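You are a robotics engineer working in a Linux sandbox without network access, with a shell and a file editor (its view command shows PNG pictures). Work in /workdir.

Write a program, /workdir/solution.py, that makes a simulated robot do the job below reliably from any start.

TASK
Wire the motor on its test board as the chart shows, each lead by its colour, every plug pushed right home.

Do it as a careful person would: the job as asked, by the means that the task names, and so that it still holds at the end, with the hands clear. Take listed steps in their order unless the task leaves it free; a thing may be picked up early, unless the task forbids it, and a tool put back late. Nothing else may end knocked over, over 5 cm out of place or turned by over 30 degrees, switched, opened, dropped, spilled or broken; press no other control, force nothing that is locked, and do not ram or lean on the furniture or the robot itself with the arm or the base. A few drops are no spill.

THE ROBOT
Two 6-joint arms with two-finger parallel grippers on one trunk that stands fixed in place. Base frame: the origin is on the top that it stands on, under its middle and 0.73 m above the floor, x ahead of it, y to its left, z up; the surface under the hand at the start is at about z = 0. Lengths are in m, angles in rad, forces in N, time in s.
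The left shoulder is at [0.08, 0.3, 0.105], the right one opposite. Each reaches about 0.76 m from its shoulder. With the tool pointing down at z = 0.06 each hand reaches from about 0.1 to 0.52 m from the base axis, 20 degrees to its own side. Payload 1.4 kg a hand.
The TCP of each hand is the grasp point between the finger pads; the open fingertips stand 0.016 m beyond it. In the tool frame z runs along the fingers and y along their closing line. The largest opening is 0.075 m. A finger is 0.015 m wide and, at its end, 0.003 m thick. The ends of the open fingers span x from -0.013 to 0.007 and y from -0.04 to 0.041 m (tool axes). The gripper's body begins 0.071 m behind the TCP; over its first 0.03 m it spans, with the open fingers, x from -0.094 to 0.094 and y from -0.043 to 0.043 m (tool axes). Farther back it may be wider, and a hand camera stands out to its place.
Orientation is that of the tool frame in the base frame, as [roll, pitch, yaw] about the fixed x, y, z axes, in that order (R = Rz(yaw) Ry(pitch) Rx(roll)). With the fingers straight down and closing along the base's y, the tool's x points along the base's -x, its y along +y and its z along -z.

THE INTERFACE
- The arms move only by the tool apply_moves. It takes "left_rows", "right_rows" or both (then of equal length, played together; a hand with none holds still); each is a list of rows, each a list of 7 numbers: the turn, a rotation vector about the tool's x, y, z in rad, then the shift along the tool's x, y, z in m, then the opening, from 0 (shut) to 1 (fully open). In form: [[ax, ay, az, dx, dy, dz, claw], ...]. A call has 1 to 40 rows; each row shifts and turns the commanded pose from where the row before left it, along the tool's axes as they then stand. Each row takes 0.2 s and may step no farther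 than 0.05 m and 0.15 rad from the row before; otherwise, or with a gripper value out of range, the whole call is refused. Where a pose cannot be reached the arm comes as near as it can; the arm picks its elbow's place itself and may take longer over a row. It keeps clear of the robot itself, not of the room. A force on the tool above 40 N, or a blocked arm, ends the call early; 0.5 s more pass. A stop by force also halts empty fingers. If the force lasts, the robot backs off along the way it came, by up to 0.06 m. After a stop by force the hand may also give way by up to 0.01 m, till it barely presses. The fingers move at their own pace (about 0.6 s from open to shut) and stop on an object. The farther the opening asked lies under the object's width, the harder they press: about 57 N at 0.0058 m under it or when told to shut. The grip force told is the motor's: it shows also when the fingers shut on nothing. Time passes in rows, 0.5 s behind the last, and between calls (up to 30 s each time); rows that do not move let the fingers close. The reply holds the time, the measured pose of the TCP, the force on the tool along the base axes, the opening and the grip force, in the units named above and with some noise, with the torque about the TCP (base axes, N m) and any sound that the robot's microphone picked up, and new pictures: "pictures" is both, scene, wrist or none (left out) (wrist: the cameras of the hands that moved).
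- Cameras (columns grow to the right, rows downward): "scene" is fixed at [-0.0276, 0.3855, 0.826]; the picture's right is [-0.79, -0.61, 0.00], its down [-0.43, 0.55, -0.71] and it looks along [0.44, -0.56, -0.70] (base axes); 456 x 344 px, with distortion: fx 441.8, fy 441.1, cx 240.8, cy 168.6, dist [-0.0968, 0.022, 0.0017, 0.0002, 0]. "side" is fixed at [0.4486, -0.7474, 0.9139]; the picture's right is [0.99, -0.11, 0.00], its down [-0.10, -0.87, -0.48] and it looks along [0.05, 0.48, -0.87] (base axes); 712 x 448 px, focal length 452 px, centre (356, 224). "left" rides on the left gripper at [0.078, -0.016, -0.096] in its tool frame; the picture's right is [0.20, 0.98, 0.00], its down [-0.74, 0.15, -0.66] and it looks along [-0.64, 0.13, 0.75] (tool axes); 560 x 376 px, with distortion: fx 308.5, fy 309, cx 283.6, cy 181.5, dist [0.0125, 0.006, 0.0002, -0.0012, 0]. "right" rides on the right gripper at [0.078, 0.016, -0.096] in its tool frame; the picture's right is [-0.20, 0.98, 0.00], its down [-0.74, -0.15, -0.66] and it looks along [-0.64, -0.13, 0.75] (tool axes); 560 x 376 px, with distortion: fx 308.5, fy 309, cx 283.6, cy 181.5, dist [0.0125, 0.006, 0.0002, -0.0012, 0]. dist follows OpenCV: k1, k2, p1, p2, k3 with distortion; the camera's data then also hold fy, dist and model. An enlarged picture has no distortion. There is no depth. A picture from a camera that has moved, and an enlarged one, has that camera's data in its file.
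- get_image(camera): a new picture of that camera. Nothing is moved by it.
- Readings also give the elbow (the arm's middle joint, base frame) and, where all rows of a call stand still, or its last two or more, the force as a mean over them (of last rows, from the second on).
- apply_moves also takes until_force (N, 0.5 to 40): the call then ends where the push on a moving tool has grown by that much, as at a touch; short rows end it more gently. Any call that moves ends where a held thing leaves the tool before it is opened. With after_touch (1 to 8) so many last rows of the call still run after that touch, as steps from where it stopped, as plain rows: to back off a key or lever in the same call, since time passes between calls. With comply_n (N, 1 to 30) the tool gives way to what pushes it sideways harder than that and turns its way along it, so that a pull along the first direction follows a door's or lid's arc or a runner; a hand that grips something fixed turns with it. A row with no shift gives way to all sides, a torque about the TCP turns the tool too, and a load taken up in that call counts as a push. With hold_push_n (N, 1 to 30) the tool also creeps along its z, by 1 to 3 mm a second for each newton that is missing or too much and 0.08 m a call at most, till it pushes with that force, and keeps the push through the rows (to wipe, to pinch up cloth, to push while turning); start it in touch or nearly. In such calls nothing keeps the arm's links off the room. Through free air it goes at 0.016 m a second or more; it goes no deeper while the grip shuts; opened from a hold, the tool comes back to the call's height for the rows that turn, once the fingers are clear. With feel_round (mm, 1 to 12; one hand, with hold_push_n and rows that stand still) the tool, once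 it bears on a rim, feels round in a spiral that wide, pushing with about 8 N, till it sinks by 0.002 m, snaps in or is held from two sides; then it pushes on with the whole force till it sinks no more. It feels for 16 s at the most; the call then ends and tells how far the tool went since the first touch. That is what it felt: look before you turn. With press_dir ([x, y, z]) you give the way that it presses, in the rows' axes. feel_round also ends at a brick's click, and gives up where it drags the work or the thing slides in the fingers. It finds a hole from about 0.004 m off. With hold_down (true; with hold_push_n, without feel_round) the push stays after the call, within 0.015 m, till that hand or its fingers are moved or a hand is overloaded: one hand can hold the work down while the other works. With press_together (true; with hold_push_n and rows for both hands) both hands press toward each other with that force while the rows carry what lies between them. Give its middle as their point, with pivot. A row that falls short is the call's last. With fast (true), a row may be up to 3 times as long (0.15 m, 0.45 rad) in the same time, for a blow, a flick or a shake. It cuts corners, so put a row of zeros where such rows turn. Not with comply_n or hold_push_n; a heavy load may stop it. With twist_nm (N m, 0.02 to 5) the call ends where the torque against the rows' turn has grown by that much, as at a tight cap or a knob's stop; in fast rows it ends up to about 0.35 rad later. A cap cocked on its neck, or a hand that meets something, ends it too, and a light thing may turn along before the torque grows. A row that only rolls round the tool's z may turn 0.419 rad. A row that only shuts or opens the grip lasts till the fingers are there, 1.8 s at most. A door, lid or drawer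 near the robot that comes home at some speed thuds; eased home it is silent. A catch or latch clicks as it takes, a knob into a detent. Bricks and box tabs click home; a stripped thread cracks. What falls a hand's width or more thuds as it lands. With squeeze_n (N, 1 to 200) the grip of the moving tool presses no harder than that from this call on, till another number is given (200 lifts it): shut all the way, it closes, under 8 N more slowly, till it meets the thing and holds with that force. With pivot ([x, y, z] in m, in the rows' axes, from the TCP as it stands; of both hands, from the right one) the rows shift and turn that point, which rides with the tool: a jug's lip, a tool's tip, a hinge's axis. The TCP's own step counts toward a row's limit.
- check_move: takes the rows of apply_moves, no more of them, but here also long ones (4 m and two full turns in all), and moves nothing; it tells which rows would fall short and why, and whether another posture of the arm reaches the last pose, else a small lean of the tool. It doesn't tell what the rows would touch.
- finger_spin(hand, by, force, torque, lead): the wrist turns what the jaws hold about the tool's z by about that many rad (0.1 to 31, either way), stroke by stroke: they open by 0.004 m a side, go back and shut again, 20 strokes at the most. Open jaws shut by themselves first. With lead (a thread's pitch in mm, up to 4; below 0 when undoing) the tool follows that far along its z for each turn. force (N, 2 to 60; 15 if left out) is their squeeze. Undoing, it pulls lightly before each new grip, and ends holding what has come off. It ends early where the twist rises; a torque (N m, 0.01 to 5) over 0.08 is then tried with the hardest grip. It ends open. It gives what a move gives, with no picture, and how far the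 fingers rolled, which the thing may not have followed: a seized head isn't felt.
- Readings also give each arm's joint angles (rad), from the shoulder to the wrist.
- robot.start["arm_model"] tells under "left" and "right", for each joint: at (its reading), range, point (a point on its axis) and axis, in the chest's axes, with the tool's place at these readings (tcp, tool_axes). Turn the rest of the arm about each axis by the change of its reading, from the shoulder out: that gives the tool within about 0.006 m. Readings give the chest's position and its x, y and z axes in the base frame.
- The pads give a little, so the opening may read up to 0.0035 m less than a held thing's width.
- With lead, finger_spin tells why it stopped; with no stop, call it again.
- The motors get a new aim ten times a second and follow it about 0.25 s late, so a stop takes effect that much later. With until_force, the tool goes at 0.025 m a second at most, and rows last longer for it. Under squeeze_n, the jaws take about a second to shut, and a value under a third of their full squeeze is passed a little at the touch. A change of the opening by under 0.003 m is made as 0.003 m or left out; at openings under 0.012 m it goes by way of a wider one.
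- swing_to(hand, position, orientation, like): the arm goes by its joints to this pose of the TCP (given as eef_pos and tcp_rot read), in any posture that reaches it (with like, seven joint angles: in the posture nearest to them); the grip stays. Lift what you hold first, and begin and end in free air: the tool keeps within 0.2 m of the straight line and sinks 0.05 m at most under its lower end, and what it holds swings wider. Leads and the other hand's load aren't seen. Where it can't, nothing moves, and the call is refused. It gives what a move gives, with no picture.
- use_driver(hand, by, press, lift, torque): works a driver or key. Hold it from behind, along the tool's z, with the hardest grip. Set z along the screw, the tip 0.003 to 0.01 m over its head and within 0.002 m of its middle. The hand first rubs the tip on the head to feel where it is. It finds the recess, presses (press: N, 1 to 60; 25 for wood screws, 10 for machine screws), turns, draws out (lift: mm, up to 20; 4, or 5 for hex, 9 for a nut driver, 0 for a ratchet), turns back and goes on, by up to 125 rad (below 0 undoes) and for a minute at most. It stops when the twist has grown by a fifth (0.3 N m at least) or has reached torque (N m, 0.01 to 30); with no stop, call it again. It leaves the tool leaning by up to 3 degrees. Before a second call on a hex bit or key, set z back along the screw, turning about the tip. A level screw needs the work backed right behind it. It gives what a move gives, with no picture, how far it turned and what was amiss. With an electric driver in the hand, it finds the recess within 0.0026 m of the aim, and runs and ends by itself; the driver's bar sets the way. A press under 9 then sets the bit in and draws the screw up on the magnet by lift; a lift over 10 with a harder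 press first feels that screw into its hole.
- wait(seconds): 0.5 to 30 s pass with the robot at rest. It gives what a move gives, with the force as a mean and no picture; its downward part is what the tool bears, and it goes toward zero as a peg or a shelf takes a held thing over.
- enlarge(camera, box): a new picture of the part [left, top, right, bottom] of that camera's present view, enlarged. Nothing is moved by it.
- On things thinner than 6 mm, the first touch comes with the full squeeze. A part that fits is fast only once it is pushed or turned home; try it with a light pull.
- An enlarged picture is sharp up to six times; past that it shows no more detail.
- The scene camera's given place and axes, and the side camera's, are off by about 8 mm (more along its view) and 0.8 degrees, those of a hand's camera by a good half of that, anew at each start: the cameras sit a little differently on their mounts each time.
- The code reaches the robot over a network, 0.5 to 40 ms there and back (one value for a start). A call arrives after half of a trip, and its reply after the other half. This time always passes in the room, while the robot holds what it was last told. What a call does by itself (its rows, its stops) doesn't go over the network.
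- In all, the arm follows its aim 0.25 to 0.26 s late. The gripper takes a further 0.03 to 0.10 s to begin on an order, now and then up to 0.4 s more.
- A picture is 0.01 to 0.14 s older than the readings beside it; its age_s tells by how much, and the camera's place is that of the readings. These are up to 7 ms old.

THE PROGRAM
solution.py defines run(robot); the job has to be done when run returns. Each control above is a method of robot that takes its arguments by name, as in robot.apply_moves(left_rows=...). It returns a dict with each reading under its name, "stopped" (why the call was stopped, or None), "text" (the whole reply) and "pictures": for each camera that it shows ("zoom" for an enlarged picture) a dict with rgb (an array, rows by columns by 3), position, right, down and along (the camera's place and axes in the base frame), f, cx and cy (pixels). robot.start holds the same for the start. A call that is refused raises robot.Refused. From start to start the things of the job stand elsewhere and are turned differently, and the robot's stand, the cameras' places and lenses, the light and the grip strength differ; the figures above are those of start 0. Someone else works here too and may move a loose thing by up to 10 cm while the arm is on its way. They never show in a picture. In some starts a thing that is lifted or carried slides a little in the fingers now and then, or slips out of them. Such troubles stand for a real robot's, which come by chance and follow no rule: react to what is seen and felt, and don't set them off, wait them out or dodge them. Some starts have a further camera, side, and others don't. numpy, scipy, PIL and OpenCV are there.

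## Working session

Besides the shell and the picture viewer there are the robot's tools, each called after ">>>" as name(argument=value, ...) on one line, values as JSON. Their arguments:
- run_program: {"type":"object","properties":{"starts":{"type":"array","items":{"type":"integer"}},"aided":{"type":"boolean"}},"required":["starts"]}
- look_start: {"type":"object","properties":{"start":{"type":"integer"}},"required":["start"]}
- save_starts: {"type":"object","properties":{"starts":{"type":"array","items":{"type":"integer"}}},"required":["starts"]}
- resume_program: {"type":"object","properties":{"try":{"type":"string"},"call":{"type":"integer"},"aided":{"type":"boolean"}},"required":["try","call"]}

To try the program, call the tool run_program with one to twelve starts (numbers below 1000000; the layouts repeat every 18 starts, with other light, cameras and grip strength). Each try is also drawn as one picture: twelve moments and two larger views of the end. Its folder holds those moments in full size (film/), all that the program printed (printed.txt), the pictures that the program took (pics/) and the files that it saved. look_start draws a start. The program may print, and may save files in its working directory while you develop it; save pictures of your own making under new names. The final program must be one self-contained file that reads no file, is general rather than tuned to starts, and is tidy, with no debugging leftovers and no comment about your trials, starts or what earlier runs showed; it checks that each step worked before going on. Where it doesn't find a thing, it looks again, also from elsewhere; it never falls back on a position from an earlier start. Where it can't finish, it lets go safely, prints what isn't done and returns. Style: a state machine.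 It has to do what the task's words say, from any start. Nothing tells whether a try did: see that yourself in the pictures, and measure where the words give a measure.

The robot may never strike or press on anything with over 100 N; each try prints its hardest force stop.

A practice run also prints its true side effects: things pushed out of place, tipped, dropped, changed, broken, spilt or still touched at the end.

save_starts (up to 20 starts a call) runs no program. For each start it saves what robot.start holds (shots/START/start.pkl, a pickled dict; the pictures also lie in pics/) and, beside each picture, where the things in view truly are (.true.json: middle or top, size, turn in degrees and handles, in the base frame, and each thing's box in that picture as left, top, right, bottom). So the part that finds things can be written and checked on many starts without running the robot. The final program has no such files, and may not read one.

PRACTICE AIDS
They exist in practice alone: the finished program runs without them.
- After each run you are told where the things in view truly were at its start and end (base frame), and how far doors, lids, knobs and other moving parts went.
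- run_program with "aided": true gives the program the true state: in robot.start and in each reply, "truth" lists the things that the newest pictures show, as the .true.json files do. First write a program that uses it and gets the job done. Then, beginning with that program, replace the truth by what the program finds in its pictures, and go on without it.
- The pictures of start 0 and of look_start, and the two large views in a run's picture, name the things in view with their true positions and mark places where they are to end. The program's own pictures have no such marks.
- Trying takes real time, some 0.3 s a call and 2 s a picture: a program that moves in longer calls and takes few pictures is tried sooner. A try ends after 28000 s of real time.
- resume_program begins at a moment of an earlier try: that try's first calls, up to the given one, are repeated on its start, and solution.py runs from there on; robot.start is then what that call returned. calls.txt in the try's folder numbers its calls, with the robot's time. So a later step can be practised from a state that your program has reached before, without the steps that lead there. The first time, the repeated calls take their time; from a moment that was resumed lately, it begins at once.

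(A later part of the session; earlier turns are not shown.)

```bash
cd /workdir; cat s/a_geo.py s/b_view.py s/c_board.py s/d_room.py
```

```text
import numpy as np
import cv2
from scipy import ndimage as ndi
from scipy.optimize import least_squares
from scipy.spatial.transform import Rotation as Rot

UP = np.array([0., 0., 1.])
rad, deg = np.radians, np.degrees


# ---------------------------------------------------------------- geometry
def rotv(v):
    return cv2.Rodrigues(np.asarray(v, float))[0]


def logr(R):
    return Rot.from_matrix(R).as_rotvec()


def frame(R=np.eye(3), p=(0, 0, 0)):
    T = np.eye(4)
    T[:3, :3], T[:3, 3] = R, p
    return T


def twist(x):
    return frame(rotv(x[3:6]), x[:3])


def flat(x, y, yaw, z=0.):
    return twist([x, y, z, 0, 0, yaw])


def inv(T):
    return frame(T[:3, :3].T, -T[:3, :3].T @ T[:3, 3])


def ap(T, P):
    return np.asarray(P) @ T[:3, :3].T + T[:3, 3]


def shifted(T, d):
    return frame(T[:3, :3], T[:3, 3] + d)


def unit(v):
    return np.asarray(v, float) / np.linalg.norm(v, axis=-1, keepdims=True)


def heading(a):
    return np.array([np.cos(a), np.sin(a), 0.])


def bearing(v):
    return np.arctan2(v[1], v[0])


def wrap(a):
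    return (a + np.pi) % (2 * np.pi) - np.pi


def ramp(x, a, b):
    return np.clip((x - a) / (b - a), 0, 1)


def attitude(side, tilt):
    """Tool axes with the camera toward the bearing `side`, leant by `tilt` so that the camera sinks."""
    return rotv(UP * (side + np.pi)) @ rotv([0, -tilt, 0]) @ np.diag([-1., 1., -1.])


# -------------------------------------------------------------- kinematics
SHOULDER, UPPER, FORE, WRIST = (.02, .105), .264, (.245, .06), .074
FLANGE = frame([[0, 0, 1], [0, 1, 0], [-1, 0, 0]], (.1663, 0, -.044))
LINKS = np.array([(0, 0, 0), (SHOULDER[0], 0, SHOULDER[1]), (0, 0, UPPER), (FORE[0], 0, FORE[1]), (WRIST, 0, 0), (0, 0, 0)])
AXES = np.eye(3)[[2, 1, 1, 1, 2, 0]]
Q_LOW = np.array([-2.58, -1.535, -1.535, -1.535, -1.535, -2.059])
Q_HIGH = np.array([2.58, 2.059, 1.483, 1.535, 1.535, 2.059])
ELBOW_STRAIGHT = -.9
STIFFNESS = np.array([80., 80., 80., 15., 10., 10.])


def chain(base, q):
    """Tool pose, joint places and joint axes at the joint angles q."""
    R, p, places, axes = np.eye(3), np.array(base, float), [], []
    for link, axis, angle in zip(LINKS, AXES, q):
        p = p + R @ link
        places.append(p)
        axes.append(R @ axis)
        R = R @ rotv(axis * angle)
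    return frame(R, p) @ FLANGE, np.array(places), np.array(axes)


def solve(base, T):
    """Joint angles for a tool pose, and the room left to the nearest limit (below 0: out of reach)."""
    x, z = T[:3, 0], T[:3, 2]
    w = T[:3, 3] - base - FLANGE[0, 3] * z + FLANGE[2, 3] * x
    yaw = bearing(w)
    out, left = heading(yaw), heading(yaw + np.pi / 2)
    side, pitch = np.arcsin(np.clip(z @ left, -1, 1)), np.arctan2(-z[2], z @ out)
    r = w @ out - WRIST * np.cos(pitch) - SHOULDER[0]
    h = w[2] + WRIST * np.sin(pitch) - SHOULDER[1]
    fore, span = np.hypot(*FORE), np.hypot(r, h)
    bend = np.arccos(np.clip((span ** 2 - UPPER ** 2 - fore ** 2) / (2 * UPPER * fore), -1, 1))
    shoulder = np.arctan2(r, h) - np.arctan2(fore * np.sin(bend), UPPER + fore * np.cos(bend))
    elbow = bend - np.arctan2(*FORE)
    normal = out * np.sin(pitch) + UP * np.cos(pitch)
    roll = np.arctan2(x @ np.cross(normal, z), -x @ normal)
    q = np.array([yaw, shoulder, elbow, wrap(pitch - shoulder - elbow), side, roll])
    return q, min((q - Q_LOW).min(), (Q_HIGH - q).min(), 10 * (UPPER + fore - span))


# ---------------------------------------------------------------- pictures
class View:
    """One picture with its lens data and the camera's pose T (x right, y down, z along the view)."""

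    def __init__(self, picture):
        self.rgb = self.whole = np.asarray(picture['rgb']).astype(np.float32)
        self.size = np.array(self.rgb.shape[1::-1])
        self.f = np.array([picture['f'], picture.get('fy', picture['f'])])
        self.centre = np.array([picture['cx'], picture['cy']])
        self.dist = np.array(picture.get('dist', np.zeros(5)), float)
        axes = np.c_[picture['right'], picture['down'], picture['along']]
        self.T = frame(Rot.from_matrix(axes).as_matrix(), picture['position'])

    def project(self, P):
        """Pixels of points that are given in the camera's axes; far outside for those not ahead of it."""
        n = P[..., :2] / np.maximum(P[..., 2:], 1e-3)
        x, y = np.moveaxis(np.clip(n, -1.5, 1.5), -1, 0)
        r, (k1, k2, p1, p2, k3) = x * x + y * y, self.dist
        g = 1 + r * (k1 + r * (k2 + r * k3))
        bent = np.stack([x * g + 2 * p1 * x * y + p2 * (r + 2 * x * x), y * g + p1 * (r + 2 * y * y) + 2 * p2 * x * y], -1)
        return np.where(P[..., 2:] > .01, self.centre + self.f * bent, -1e3)

    def pixels(self, P):
        return self.project(ap(inv(self.T), P))

    def rays(self, uv):
        lens = np.array([[self.f[0], 0, self.centre[0]], [0, self.f[1], self.centre[1]], [0, 0, 1]])
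        flat_points = cv2.undistortPoints(np.reshape(uv, (-1, 1, 2)).astype(float), lens, self.dist)[:, 0]
        return unit(np.c_[flat_points, np.ones(len(flat_points))]) @ self.T[:3, :3].T

    def hide(self, groups):
        """Blank what lies behind groups of balls (place in the camera's axes and radius)."""
        mask = np.zeros(self.rgb.shape[:2], np.uint8)
        for balls in groups:
            rim = balls[:, None, :3] + balls[:, None, 3:] * np.array([heading(a) for a in np.arange(8) * np.pi / 4])
            cv2.fillConvexPoly(mask, cv2.convexHull(self.project(rim[rim[..., 2] > .01]).astype(np.int32)), 1)
        self.rgb = np.where(mask[..., None] > 0, np.float32(np.nan), self.whole)

    def holds(self, uv, margin=0):
        return ((uv >= margin) & (uv <= self.size - 1 - margin)).all(-1)

    def sample(self, uv, image=None):
        """Colours at a two-dimensional array of pixels; NaN outside the picture."""
        uv = uv.astype(np.float32)
        return cv2.remap(self.rgb if image is None else image, uv[..., 0], uv[..., 1], cv2.INTER_LINEAR,
                         borderMode=cv2.BORDER_CONSTANT, borderValue=(np.nan,) * 4)


def grid(x0, x1, y0, y1, step, z):
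    X, Y = np.meshgrid(np.arange(x0, x1, step), np.arange(y0, y1, step))
    return np.stack([X, Y, np.full_like(X, z)], -1)


# hue and its width in degrees, and the range over which the colour's strength comes to count
TINTS = dict(red=(-3, 14, .35, .6), brown=(-38, 16, .12, .24), blue=(128, 16, .3, .5), green=(-138, 16, .52, .76),
             gold=(-70, 22, .08, .18), yellow=(-85, 18, .6, 1.), wood=(-25, 22, .2, .35))


def likeness(rgb, colour):
    """How much each pixel looks like a colour, from 0 to 1."""
    rgb = np.nan_to_num(rgb)
    c, bright = np.log(rgb + 4), rgb.max(-1)
    a, b = c[..., 0] - c[..., 1] - .02, c[..., 2] - c[..., 1] + .06
    strength = np.hypot(a, b)
    if colour == 'white':
        return ramp(strength, .2, .1) * ramp(bright, 55, 85)
    hue, width, faint, full = TINTS[colour]
    like = ramp(np.abs(wrap(np.arctan2(b, a) - rad(hue))), rad(1.7 * width), rad(width)) * ramp(strength, faint, full)
    if colour == 'brown':
        like *= ramp(strength, 1.1, .9)
    if colour == 'gold':
        like *= ramp(bright, 45, 90)
    return like.astype(np.float32)


# --------------------------------------------------------------- the board
# Its own axes: x from the supply block to the capacitor's block, y from the sockets to the motor.
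TOP, DISC = .05, .008
SOCKETS = dict(L=(-.1090, .0097), N=(-.1090, -.0354), PE=(-.1090, -.0805), U1=(-.0377, -.0354), U2=(-.0377, -.0805),
               E=(.0069, -.0805), Z1=(.0516, -.0354), Z2=(.0516, -.0805), C1=(.1258, -.0354), C2=(.1258, -.0805))
BLOCKS = [(-.1561, -.0863, -.1054, .0449), (-.0608, .0742, -.1054, .0047), (.0977, .1544, -.1054, .0047)]
PLATE, MAINS = (-.165, .165, -.115, .115), (-.146, -.097, .062, .102)
HOLES = np.array([(x, y, TOP) for x, y in SOCKETS.values()])


def inside(P, box, margin=0.):
    return (P[..., 0] > box[0] - margin) & (P[..., 0] < box[1] + margin) & (P[..., 1] > box[2] - margin) & (P[..., 1] < box[3] + margin)


def search_board(view, step=.004):
    """The board's rough pose from its white blocks, yellow box and dark plate, and how well they match."""
    G = grid(-.15, .95, -.8, .8, step, TOP)
    top = view.sample(view.pixels(G), cv2.GaussianBlur(view.rgb, (0, 0), .7))
    bright = np.nan_to_num(top).min(-1)
    maps = [(likeness(top, 'white') * ramp(bright, 70, 130)).astype(np.float32), likeness(top, 'yellow'), likeness(top, 'wood')]
    T = grid(-.22, .2201, -.22, .2201, step, 0)
    best = (0, None)
    for yaw in rad(np.arange(0, 360, 4)):
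        P = T @ rotv(UP * yaw)
        blocks = sum(inside(P, b) for b in BLOCKS) > 0
        rim = ~blocks & (sum(inside(P, b, .03) for b in BLOCKS) > 0)
        box, plate = inside(P, MAINS), inside(P, PLATE) & ~blocks
        masks = blocks / blocks.sum() - rim / rim.sum(), .4 * box / box.sum(), .6 * plate / plate.sum() - .6 * blocks / blocks.sum()
        score = sum(cv2.filter2D(m, -1, k.astype(np.float32), borderType=cv2.BORDER_CONSTANT) for m, k in zip(maps, masks))
        i = np.unravel_index(score.argmax(), score.shape)
        if score[i] > best[0]:
            best = (score[i], flat(*G[i][:2], yaw))
    return best


def find_discs(view, CB, step=.0015):
    """Socket discs (dark in blue on a white block) near the board as expected, in the board's plane."""
    G = grid(-.24, .24, -.2, .12, step, TOP)
    top = view.sample(view.project(ap(CB, G)))
    blue = np.nan_to_num(top[..., 2])
    K = grid(-.012, .0121, -.012, .0121, step, 0)
    r, angle = np.hypot(K[..., 0], K[..., 1]), np.arctan2(K[..., 1], K[..., 0])

    def mean(mask):
        return cv2.filter2D(blue, -1, (mask / mask.sum()).astype(np.float32))

    sectors = [np.cos(angle - k * np.pi / 3) > .86 for k in range(6)]
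    within = np.max([mean((r > .003) & (r < .0062) & s) for s in sectors], 0)
    around = np.sort([mean((r > .0095) & (r < .012) & s) for s in sectors], 0)[1]
    score = cv2.GaussianBlur((around - within) / (around + within + 20), (0, 0), 1.)
    peaks = (score == ndi.maximum_filter(score, 11)) & (score > .14)
    order = np.argsort(-score[peaks])[:16]
    return G[peaks][order], cv2.blur(likeness(top, 'yellow'), (7, 7))[peaks][order] > .3


def match_discs(view, CB, slack):
    """Correct the board's pose before the camera by the discs seen; `slack` is how far off it may be."""
    found, yellow = find_discs(view, CB)
    seen, holes = found[:, :2] @ [1, 1j], HOLES[:, :2] @ [1, 1j]
    alike = np.array([name in ('PE', 'E') for name in SOCKETS])[:, None] == yellow
    pairs, best = np.argwhere(alike), (2.2, None)
    for n, (a, i) in enumerate(pairs):
        for b, j in pairs[n + 1:]:
            if a == b or i == j or abs(seen[i] - holes[a]) > 1.5 * slack:
                continue
            turn = (seen[j] - seen[i]) / (holes[b] - holes[a])
            if abs(turn - 1) > 4 * slack:
                continue
            miss = np.where(alike, np.abs((seen[i] + turn * (holes - holes[a]))[:, None] - seen), 1)
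            score = np.clip(1 - (miss.min(1) / .012) ** 2, 0, 1).sum() - .5 * (abs(seen[i] - holes[a]) / slack) ** 2
            if score > best[0]:
                best = (score, miss)
    if best[1] is None:
        return None
    used = best[1].min(1) < .012
    rays = unit(ap(CB, found[best[1].argmin(1)[used]]))

    def misses(x):
        P = ap(twist(x) @ CB, HOLES[used])
        return np.r_[np.cross(rays, P).ravel() / .001, x / (slack * np.array([.4, .4, .4, 1.6, 1.6, 1.6]))]

    return twist(least_squares(misses, np.zeros(6), loss='soft_l1', x_scale=.01).x) @ CB


def board_edges():
    """Points on the rims of discs and blocks, their normals toward the white side, and their socket or -1."""
    rows = []
    for k, hole in enumerate(HOLES):
        rows += [(hole + DISC * heading(a), heading(a), k) for a in np.arange(20) * np.pi / 10]
    for x0, x1, y0, y1 in BLOCKS:
        corners = np.array([(x0, y0, TOP), (x1, y0, TOP), (x1, y1, TOP), (x0, y1, TOP)]) - .0009 * UP
        for p, q in zip(corners, np.roll(corners, -1, 0)):
            count = int(np.linalg.norm(q - p) / .008)
            rows += [(p + (q - p) * (i + .5) / count, np.cross(UP, unit(q - p)), -1) for i in range(count)]
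    return [np.array(column) for column in zip(*rows)]


EDGE, EDGE_NORMAL, EDGE_SOCKET = board_edges()


def steepest(profiles, places, width):
    """Where each profile rises most steeply, and its values on both sides of that place."""
    step, count = places[1] - places[0], len(places)
    w = max(1, int(round(width / step)))
    slope = ndi.gaussian_filter1d(profiles, .6 * w, axis=1, order=1)
    i, n = slope[:, w + 1:-w - 1].argmax(1) + w + 1, np.arange(len(profiles))
    a, b, c = slope[n, i - 1], slope[n, i], slope[n, i + 1]
    where = places[i] + step * np.clip(.5 * (a - c) / np.minimum(a - 2 * b + c, -1e-6), -1, 1)
    return where, profiles[n, np.maximum(i - 2 * w, 0)], profiles[n, np.minimum(i + 2 * w, count - 1)]


def trace_edges(view, CB, reach):
    """How far each rim point lies off along its normal in the picture, and whether it is seen."""
    places = np.linspace(-reach - .0012, reach + .0012, 41)
    blue = view.sample(view.project(ap(CB, EDGE[:, None] + EDGE_NORMAL[:, None] * places[:, None])))[..., 2]
    seen = np.isfinite(blue).all(1)
    off, dark, light = steepest(np.nan_to_num(blue), places, .0008)
    contrast = (light - dark) / (light + dark + 10)
    seen &= contrast > np.where(EDGE_SOCKET >= 0, .2, .08)
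    if seen.any():
        seen &= light > .5 * np.percentile(light[seen], 70)
    return off, seen


def fit_edges(view, CB, spread, reaches=(.004, .003, .002, .0015)):
    """Refine the board's pose before the camera; returns it, its covariance, and how much of each disc's rim agrees."""
    prior, firm = CB, np.diag(1 / (spread * np.array([1, 1, 1, 4, 4, 4])) ** 2)
    for reach in reaches:
        off, seen = trace_edges(view, CB, reach)
        rays = ap(CB, EDGE + EDGE_NORMAL * off[:, None])[seen]
        for _ in range(5):
            P = ap(CB, EDGE[seen])
            planes = unit(np.cross(rays, np.cross(UP, EDGE_NORMAL[seen]) @ CB[:3, :3].T))
            miss, J = (P * planes).sum(1), np.c_[planes, np.cross(P, planes)]
            noise = np.maximum(.6 * P[:, 2] / view.f[0], .0002)
            weight = np.where(EDGE_SOCKET[seen] >= 0, 1, .3) / noise ** 2 / (1 + (miss / (noise * reach / .001)) ** 2) ** 2
            moved = CB @ inv(prior)
            pull = firm @ np.r_[moved[:3, 3], logr(moved[:3, :3])]
            covariance = np.linalg.inv(J.T @ (J * weight[:, None]) + firm)
            CB = twist(-covariance @ (J.T @ (weight * miss) + pull)) @ CB
    agreeing = EDGE_SOCKET[seen][np.abs(miss) < 1.5 * noise]
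    return CB, covariance, np.bincount(agreeing[agreeing >= 0], minlength=len(HOLES)) / 20


# ---------------------------------------------------------------- the room
CHART_SIZE, CHART_LEAN = (.42, .3), rad(30)
CHART_FACE = twist([0, 0, .005, np.pi / 2 - CHART_LEAN, 0, 0])
FINGER = np.array([(.002, .002, .012, .004), (-.004, .004, -.002, .008), (-.003, .008, -.022, .011), (-.024, .006, -.025, .008),
                   (-.008, .014, -.05, .015), (-.045, .01, -.045, .012), (-.075, .012, -.06, .015)])
PALM = np.array([(x, y, -.088, .02) for x in (-.075, -.045, -.01) for y in (-.025, .025)] +
                [(-.044, 0, -.125, .035), (-.044, 0, -.17, .035), (.035, 0, -.125, .012), (.06, 0, -.11, .014)])


def solid(T, box, top, bottom=0., rounding=0.):
    """An upright box in the frame T, with its sides swollen by `rounding`."""
    low, high = np.array([box[0], box[2], bottom]), np.array([box[1], box[3], top])
    return np.r_[inv(T @ frame(p=(low + high) / 2))[:3].ravel(), (high - low) / 2, rounding]


def post(T, at, radius, top):
    return solid(T, (at[0], at[0], at[1], at[1]), top, rounding=radius)


def board_solids(B):
    return [solid(B, PLATE, .018), solid(B, MAINS, .047), solid(B, (-.048, .06, .03, .11), .097), solid(B, (-.072, -.04, .065, .075), .062),
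            post(B, (.125, .067), .017, .087)] + [solid(B, block, TOP) for block in BLOCKS]


def chart_solids(C):
    half = CHART_SIZE[0] / 2
    return [solid(C @ CHART_FACE, (-half, half, 0, CHART_SIZE[1]), 0, -.01), solid(C, (-half, half, 0, .195), .008),
            solid(C, (-half + .03, half - .03, .08, .195), .14)]


def distances(solids, P):
    """From each point to the nearest solid."""
    M = solids[:, :12].reshape(-1, 3, 4)
    d = np.maximum(np.abs(M[:, :, :3] @ P.T + M[:, :, 3:]) - solids[:, 12:15, None], 0)
    return np.hypot(np.maximum(np.hypot(d[:, 0], d[:, 1]) - solids[:, 15:], 0), d[:, 2]).min(0)


def cast(eye, rays, solids):
    """Where rays that point downward meet the solids or the table."""
    P = eye + 0 * rays
    for _ in range(50):
        P = P + rays * np.minimum(distances(solids, P), P[:, 2] / -rays[:, 2])[:, None]
    return P


def fingers(gap):
    """Balls (place and radius) that stand for the two fingers, tip first."""
    one = FINGER + [0, gap / 2, 0, 0]
    return np.stack([one, one * [1, -1, 1, 1]], 1).reshape(-1, 4)
```

```bash
cd /workdir; cat s/e_arm.py s/f_calib.py
```

```text
# ----------------------------------------------------------------- the arm
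class Trouble(Exception):
    """A step did not work out."""


FULL_GAP, FINGERTIP = .075, np.array([.0055, .0018, .016])
MASSES = np.array([1.1, .7, .45, .37, .9])
SAG = np.array([0, .0035, .002, .007, .02, 0])
FRICTION = np.array([[-.004, -.018, -.014, -.011, -.013, -.011], [.005, .012, .01, .013, .013, .013]])
JERKINESS = np.array([.0012, .004, .003, .0025, .002, .002])
SUBSETS = np.array([[k >> j & 1 for j in range(6)] for k in range(1, 64)], bool)


def weight_torques(q):
    T, P, axes = chain(np.zeros(3), q)
    centres = np.array([(P[1] + P[2]) / 2, .3 * P[2] + .7 * P[3], (P[3] + P[4]) / 2, P[4], ap(T, [-.04, 0, -.11])])
    borne = np.triu(np.ones((6, 5)), -1) * MASSES * 9.8
    levers = borne @ centres - borne.sum(1)[:, None] * P
    return axes[:, 1] * levers[:, 0] - axes[:, 0] * levers[:, 1]


class Arm:
    """One arm. Its q and T are the true ones as far as calibration knows them; `read` and `aim` are the motors'."""

    def __init__(self, robot, hand):
        self.robot, self.hand = robot, hand
        self.base = np.array([.06, .3 if hand == 'left' else -.3, 0.])
        self.offset, self.sag, self.lag, self.spring = np.zeros(6), SAG, FRICTION.copy(), np.zeros(6)
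        self.note(robot.start)
        self.lens = View(robot.start['pictures'][hand])
        self.given_mount = inv(self.read_pose) @ self.lens.T
        self.mount, self.aim, self.gap, self.load = self.given_mount, None, self.span, np.zeros((0, 4))

    def note(self, reply):
        self.reply = reply
        self.read_pose = frame(Rot.from_euler('xyz', reply[self.hand + '_tcp_rot']).as_matrix(), reply[self.hand + '_eef_pos'])
        self.read = solve(self.base, self.read_pose)[0]
        self.span, self.squeeze = reply[self.hand + '_finger_gap'], reply[self.hand + '_gripper_force']

    def error(self, q):
        return self.offset + self.sag * weight_torques(q)

    @property
    def q(self):
        return self.read + self.error(self.read + self.offset)

    @property
    def T(self):
        return self.pose(self.q)

    def pose(self, q):
        return chain(self.base, q)[0]

    def reach(self, T, margin=.04):
        """Joint angles for a tool pose, or None."""
        q = solve(self.base, T)[0]
        motors = q - self.error(q) if q[2] > ELBOW_STRAIGHT else q + 9
        return q if min((motors - Q_LOW).min(), (Q_HIGH - motors).min()) > margin else None

    def lean(self, T, point=np.zeros(3)):
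        """Joint angles that bring a point of the tool where T has it, leaning outward as little as need be."""
        at = ap(T, point)
        for tilt in rad(np.arange(0, 110, 3)):
            R = rotv(heading(bearing(at - self.base) - np.pi / 2) * tilt) @ T[:3, :3]
            q = self.reach(frame(R, at - R @ point))
            if q is not None:
                return q
        return None

    def look(self, at=None, width=.09):
        """A picture of the hand's camera, enlarged round the point `at` of the tool if one is given."""
        if at is None:
            view = View(self.robot.get_image(camera=self.hand)['pictures'][self.hand])
        else:
            P = ap(inv(self.mount), at)
            half = self.lens.size / self.lens.size[0] * self.lens.f[0] * width / P[2] / 2
            half *= min(1, (self.lens.size / half).min() / 2)
            middle = np.clip(self.lens.project(P), half, self.lens.size - half)
            view = View(self.robot.enlarge(camera=self.hand, box=np.r_[middle - half, middle + half].astype(int).tolist())['pictures']['zoom'])
        view.T = self.T @ self.mount
        balls = np.r_[fingers(self.span), PALM[:6]]
        balls[:, :3] = ap(inv(self.mount), balls[:, :3])
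        view.hide([balls[:-6:2], balls[1:-6:2], balls[-6:]])
        return view

    # ---- motion
    def anchor(self):
        """Make the commanded pose the one that the arm has now."""
        self.aim, self.spring = self.read.copy(), np.zeros(6)
        self.note(self.robot.swing_to(hand=self.hand, position=self.read_pose[:3, 3].tolist(),
                                      orientation=Rot.from_matrix(self.read_pose[:3, :3]).as_euler('xyz').tolist()))

    def send(self, aims, pace=1., rest=2, **options):
        """Command the motors through these joint angles."""
        if self.aim is None:
            self.anchor()
        rows, claw = [], float(np.clip(self.gap / FULL_GAP, 0, 1))
        for aim in np.clip(np.reshape(aims, (-1, 6)), Q_LOW + .002, Q_HIGH - .002):
            count = 1
            while True:
                poses = [self.pose(q) for q in np.linspace(self.aim, aim, count + 1)]
                steps = np.array([[*logr(d[:3, :3]), *d[:3, 3], claw] for d in (inv(a) @ b for a, b in zip(poses, poses[1:]))])
                excess = max(np.linalg.norm(steps[:, :3], axis=1).max() / .12, np.linalg.norm(steps[:, 3:6], axis=1).max() / .035) / pace
                if excess <= 1:
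                    break
                count = max(count + 1, int(count * excess))
            rows, self.aim = rows + steps.tolist(), aim
        rows += [[0.] * 6 + [claw]] * rest
        heard = ''
        for i in range(0, len(rows), 40):
            try:
                self.note(self.robot.apply_moves(**{self.hand + '_rows': rows[i:i + 40]}, **options))
            except self.robot.Refused as why:
                self.aim = None
                raise Trouble(f'a move was refused: {why}')
            heard += self.reply['text']
            if self.reply['stopped']:
                self.aim = None
                raise Trouble(f'a move was stopped: {self.reply["stopped"]}')
        return heard

    def follow(self, way, push=None, point=np.zeros(3), **options):
        """Go through joint angles, with each motor's aim ahead by as much as its friction holds it back.

        `push` gives for each of them a force that the arm's springs are to put on `point` of the tool."""
        if self.aim is None:
            self.anchor()
        start = at = self.read
        aims, lead, sense = [], self.aim - at - self.spring, np.zeros(6)
        lead = np.clip(lead, self.lag[0] - .015, self.lag[1] + .015)
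        for q, force in zip(way, np.broadcast_to(np.zeros(3) if push is None else push, (len(way), 3))):
            step = q - self.error(q) - at
            sense = np.where(np.abs(step) > .001, np.sign(step), sense)
            ahead = np.where(sense > 0, self.lag[1], np.where(sense < 0, self.lag[0], lead))
            ahead = np.where((np.abs(step) < .015) & (sense * lead > sense * ahead), lead, ahead)
            aims += [at + ahead + self.spring] * bool(np.abs(ahead - lead).max() > .01)
            T, places, axes = chain(self.base, q)
            self.spring = np.cross(axes, ap(T, point) - places) @ force / STIFFNESS
            at, lead = at + step, ahead
            aims.append(at + lead + self.spring)
        heard = self.send(aims, **options)
        if push is None:
            behind = np.clip(self.aim - self.read, FRICTION - .012, FRICTION + .012)
            self.lag += .3 * (behind - self.lag) * [sense < 0, sense > 0] * (np.abs(self.read - start) > .01)
        return heard

    def miss(self, T, point, lever):
        now = self.T
        return np.r_[ap(T, point) - ap(now, point), lever * logr(T[:3, :3] @ now[:3, :3].T)]

    def settle(self, T, point, within=.001, lever=.04, upright=1., tries=8):
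        """Bring a point of the tool where T has it, by those joints that can be trusted with the step."""
        weights = np.array([1, 1, upright, 1, 1, 1])
        for _ in range(tries):
            miss = weights * self.miss(T, point, lever)
            if np.linalg.norm(miss) < within:
                break
            now, places, axes = chain(self.base, self.q)
            J = weights[:, None] * np.r_[np.cross(axes, ap(now, point) - places).T, lever * axes.T]
            steps = np.linalg.pinv(J * SUBSETS[:, None], 1e-3) @ miss
            risk = ((steps @ J.T - miss) ** 2).sum(1) + SUBSETS @ (JERKINESS ** 2 * (J ** 2).sum(0))
            self.follow([self.q + steps[risk.argmin()]], rest=1)
        return np.linalg.norm(weights * self.miss(T, point, lever))

    def line(self, T, point=np.zeros(3), step=.015):
        """Joint angles along the straight way of a point of the tool to the pose T."""
        now = self.T
        a, b, turn = ap(now, point), ap(T, point), logr(T[:3, :3] @ now[:3, :3].T)
        way = []
        for t in np.linspace(0, 1, 2 + int(np.linalg.norm(b - a) / step + np.linalg.norm(turn) / .2))[1:]:
            R = rotv(t * turn) @ now[:3, :3]
            way.append(self.lean(frame(R, a + t * (b - a) - R @ point), point))
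        if any(q is None for q in way):
            raise Trouble('a straight way is out of reach')
        return way

    def grip(self, gap, force=200):
        self.gap = gap
        self.send([], rest=5, squeeze_n=force)

    # ---- keeping clear
    def balls(self, q, gap, laden=True):
        """Balls that stand for fingers, load, hand and links, and how many of them ride with the tool."""
        T, P, axes = chain(self.base, q)
        tool = np.r_[fingers(gap), self.load[:None if laden else 0], PALM, [(.087, self.mount[1, 3], -.106, .018)]]
        elbow = P[2] + rotv(axes[2] * (q[1] + q[2])) @ UP * FORE[1]
        links = np.r_[[P[4] + .07 * axes[4], P[4], P[3]], np.linspace(P[3], elbow, 5)[1:], np.linspace(P[2], P[1], 4)[:2]]
        return np.r_[np.c_[ap(T, tool[:, :3]), tool[:, 3]], np.c_[links, np.full(len(links), .042)]], len(tool)

    def room(self, q, solids, gap=None, floor=0., laden=True):
        """The least clearance of the arm from the solids, the table and its own base. Fingertips may come down to `floor`."""
        balls, count = self.balls(q, max(self.gap, self.span) if gap is None else gap, laden)
        P, radius = balls[:, :3], balls[:, 3]
        above = P[:, 2] - np.where(np.arange(len(P)) < 8, floor, 0)
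        hand = P[:count] - self.base
        own = np.hypot(np.maximum(np.hypot(hand[:, 0], hand[:, 1]) - .07, 0), np.maximum(hand[:, 2] - .17, 0))
        return min((np.minimum(distances(solids, P), above) - radius).min(), (own - radius[:count]).min())

    def route(self, goal, solids, margin=.015, floor=.01):
        """A short way to the joint angles `goal` that keeps clear of the solids."""
        ends = [self.q, goal]
        least = [self.room(q, solids, floor=floor) - .003 for q in ends]
        spots = [self.pose(q)[:3, 3] for q in ends]

        def clear(a, b):
            for t in np.random.default_rng(0).permutation(np.linspace(0, 1, 3 + int(np.abs(b - a).max() / .035))):
                q = a + t * (b - a)
                at = self.pose(q)[:3, 3]
                need = min(margin, *(room + .15 * np.linalg.norm(at - spot) for room, spot in zip(least, spots)))
                if self.room(q, solids, floor=floor) < need:
                    return False
            return True

        def length(way):
            marks = np.array([ap(self.pose(q), [(0, 0, 0), (.08, 0, -.1), (-.04, 0, -.2)]) for q in way])
            return np.linalg.norm(np.diff(marks, axis=0), axis=2).sum()

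        if clear(*ends):
            return [goal]
        exits = []
        for q in ends:
            T = self.pose(q)
            home = unit((self.base - T[:3, 3]) * [1, 1, 0])
            stops = [self.lean(shifted(T, d * way)) for d in (.03, .07, .12, .18) for way in (UP, -T[:3, 2], UP + home)]
            exits.append([[]] + [[s] for s in stops if s is not None and clear(q, s)])
        folded = [[[(ends[0][0] + goal[0]) / 2, -.4, .35, 1.1, 0, (ends[0][5] + goal[5]) / 2]],
                  [[ends[0][0], -.4, .35, 1.1, 0, ends[0][5]], [goal[0], -.4, .35, 1.1, 0, goal[5]]]]
        ways = [np.array([ends[0], *a, *middle, *b, goal]) for a in exits[0] for b in exits[1] for middle in [[]] + folded]
        for way in sorted(ways, key=length):
            if all(clear(a, b) for a, b in zip(way, way[1:])):
                return list(way[1:])
        raise Trouble('no clear way')


# ------------------------------------------------------------- calibration
def find_fingertips(views, mount, gap):
    """Pixels of the two fingertips: they stay dark in all views while the background changes. None if unclear."""
    bright = cv2.GaussianBlur(np.percentile([view.whole.max(-1) for view in views], 85, axis=0), (0, 0), .7)
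    tips = []
    for side in (-1, 1):
        ends = (FINGERTIP + [(0, gap / 2, 0), (-.005, gap / 2 + .004, -.03)]) * [1, side, 1]
        (u, v), (_, low) = views[0].project(ap(inv(mount), ends)).astype(int)
        corner = np.maximum([u - 35, v - 28], 0)
        patch = bright[corner[1]:low + 6, corner[0]:u + 35]
        dark, light = np.percentile(patch[-12:], 15), np.median(patch[:6])
        labels = ndi.label(patch < min((dark + light) / 2, 1.5 * dark + 15))[0]
        if light < 1.5 * dark or not labels[-1].any():
            return None
        rows, columns = np.nonzero(labels == np.bincount(labels[-1][labels[-1] > 0]).argmax())
        if rows.min() < 2:
            return None
        tips.append(corner + [columns[rows <= rows.min() + 2].mean(), rows.min() - .5])
    return np.array(tips)


def calibrate(arm, sights, B, firmness):
    """Fit the joints' offsets, the links' sag, the camera's seat and the board's pose to the sights of the board."""
    views = [view for _, view, _, _ in sights]
    tips = find_fingertips(views, arm.given_mount, FULL_GAP) if len(sights) > 4 else None
    spread = np.r_[[.05] * 6, .0003, .003, .003, .006, .015, .01, [.004] * 3, [.009] * 3, firmness, firmness, 3 * firmness]
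    jitter = np.diag(np.array([.0006] * 3 + [.002] * 3) ** 2)
    whiten = [np.linalg.inv(np.linalg.cholesky(4 * covariance + jitter)) for _, _, _, covariance in sights]

    def misses(x):
        arm.offset, arm.sag, arm.mount = x[:6], SAG + x[6:12], arm.given_mount @ twist(x[12:18])
        out = []
        for (read, _, CB, _), W in zip(sights, whiten):
            D = inv(arm.pose(read + arm.error(read + arm.offset)) @ arm.mount) @ B @ flat(*x[18:]) @ inv(CB)
            out.append(W @ np.r_[D[:3, 3], logr(D[:3, :3])])
        if tips is not None:
            ends = (FINGERTIP + [0, FULL_GAP / 2, 0]) * [(1, -1, 1), (1, 1, 1)]
            out.append((views[0].project(ap(inv(arm.mount), ends)) - tips).ravel() / .8)
        out = np.concatenate(out)
        return np.r_[out / (1 + (out / 4) ** 2) ** .25, x / spread]

    x = least_squares(misses, np.zeros(21), x_scale=spread, ftol=1e-4).x
    return B @ flat(*x[18:]), np.sqrt(np.mean(misses(x)[:6 * len(sights)] ** 2)), tips is not None


# --------------------------------------------------------------- the chart
COLOURS = ('brown', 'blue', 'green', 'red', 'white')
DOTS = np.c_[1.231 * HOLES[:, 0], .207 + 1.05 * HOLES[:, 1], np.zeros(len(HOLES))]


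def chart_marks():
    """Points of the chart's face by what is printed there: dots, the legend's patches and bare paper."""
    ring = np.array([heading(a) for a in rad([-135, -45])])
    patches = [(u + du, .055, 0) for u in (-.16, -.08, 0, .08) for du in (-.033, .033)]
    paper = [(u, v, 0) for u in (-.203, .206) for v in (.02, .09, .15, .22)] + [(u, .077, 0) for u in np.arange(-.18, .19, .06)]
    return DOTS, np.array(patches), np.r_[paper, (DOTS[:, None] + .016 * ring).reshape(-1, 3)]


def search_chart(views, B):
    """The pose of the chart, which stands behind the board, and how well it matches."""
    maps = []
    for view in views:
        rgb = cv2.GaussianBlur(view.rgb, (0, 0), .8)
        level = np.nanpercentile(rgb.min(-1), 95)
        vivid = np.ptp(np.log(rgb + 8), axis=-1)
        paper = ramp(rgb.min(-1) / level, .45, .7) * ramp(vivid, .35, .2)
        near_paper = cv2.blur(np.nan_to_num(paper), (25, 25)) > .25
        maps.append([ramp(rgb.max(-1) / level, .6, .35) * near_paper, ramp(vivid, .35, .6) * near_paper, paper])
    best = np.array([0, .17, 0])
    for steps, counts in (((.008, .008, .04), (16, 10, 8)), ((.002, .002, .008), (5, 5, 5))):
        guesses = best + (np.indices(2 * np.array(counts) + 1).reshape(3, -1).T - counts) * steps
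        cos, sin = np.cos(guesses[:, 2:]), np.sin(guesses[:, 2:])
        score = 0
        for k, marks in enumerate(chart_marks()):
            x, y, z = ap(CHART_FACE, marks).T
            P = ap(B, np.stack([guesses[:, :1] + cos * x - sin * y, guesses[:, 1:2] + sin * x + cos * y, 0 * cos + z], -1))
            values = np.array([view.sample(view.pixels(P), m[k].astype(np.float32)) for view, m in zip(views, maps)])
            score = score + (np.nansum(values, 0) / (np.isfinite(values).sum(0) + .1)).mean(1) / 3
        best = guesses[score.argmax()]
    return score.max(), B @ flat(*best)


def read_chart(views, C):
    """For each colour the two sockets that its line joins on the chart; None if that is not plain to see."""
    around = np.array([(r * heading(a) + s * heading(a + np.pi / 2)) for a in np.arange(4) * np.pi / 2
                       for s in np.linspace(-.005, .005, 9) for r in (.012, .015, .018)])
    P = ap(C @ CHART_FACE, DOTS[:, None] + around)
    evidence = np.zeros((len(DOTS), 4))
    for view in views:
        rgb = view.sample(view.pixels(P))
        lines = [likeness(rgb, colour).reshape(len(DOTS), -1, 3).mean(2).max(1) for colour in COLOURS[:4]]
        evidence = np.maximum(evidence, np.transpose(lines))
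    wiring, left = {}, list(SOCKETS)
    for k, colour in enumerate(COLOURS[:4]):
        order = np.argsort(-evidence[:, k])
        wiring[colour] = [list(SOCKETS)[i] for i in order[:2]]
        if evidence[order[1], k] < evidence[order[2], k] + .25 or not set(wiring[colour]) <= set(left):
            return None
        left = [name for name in left if name not in wiring[colour]]
    return {**wiring, 'white': left}
```

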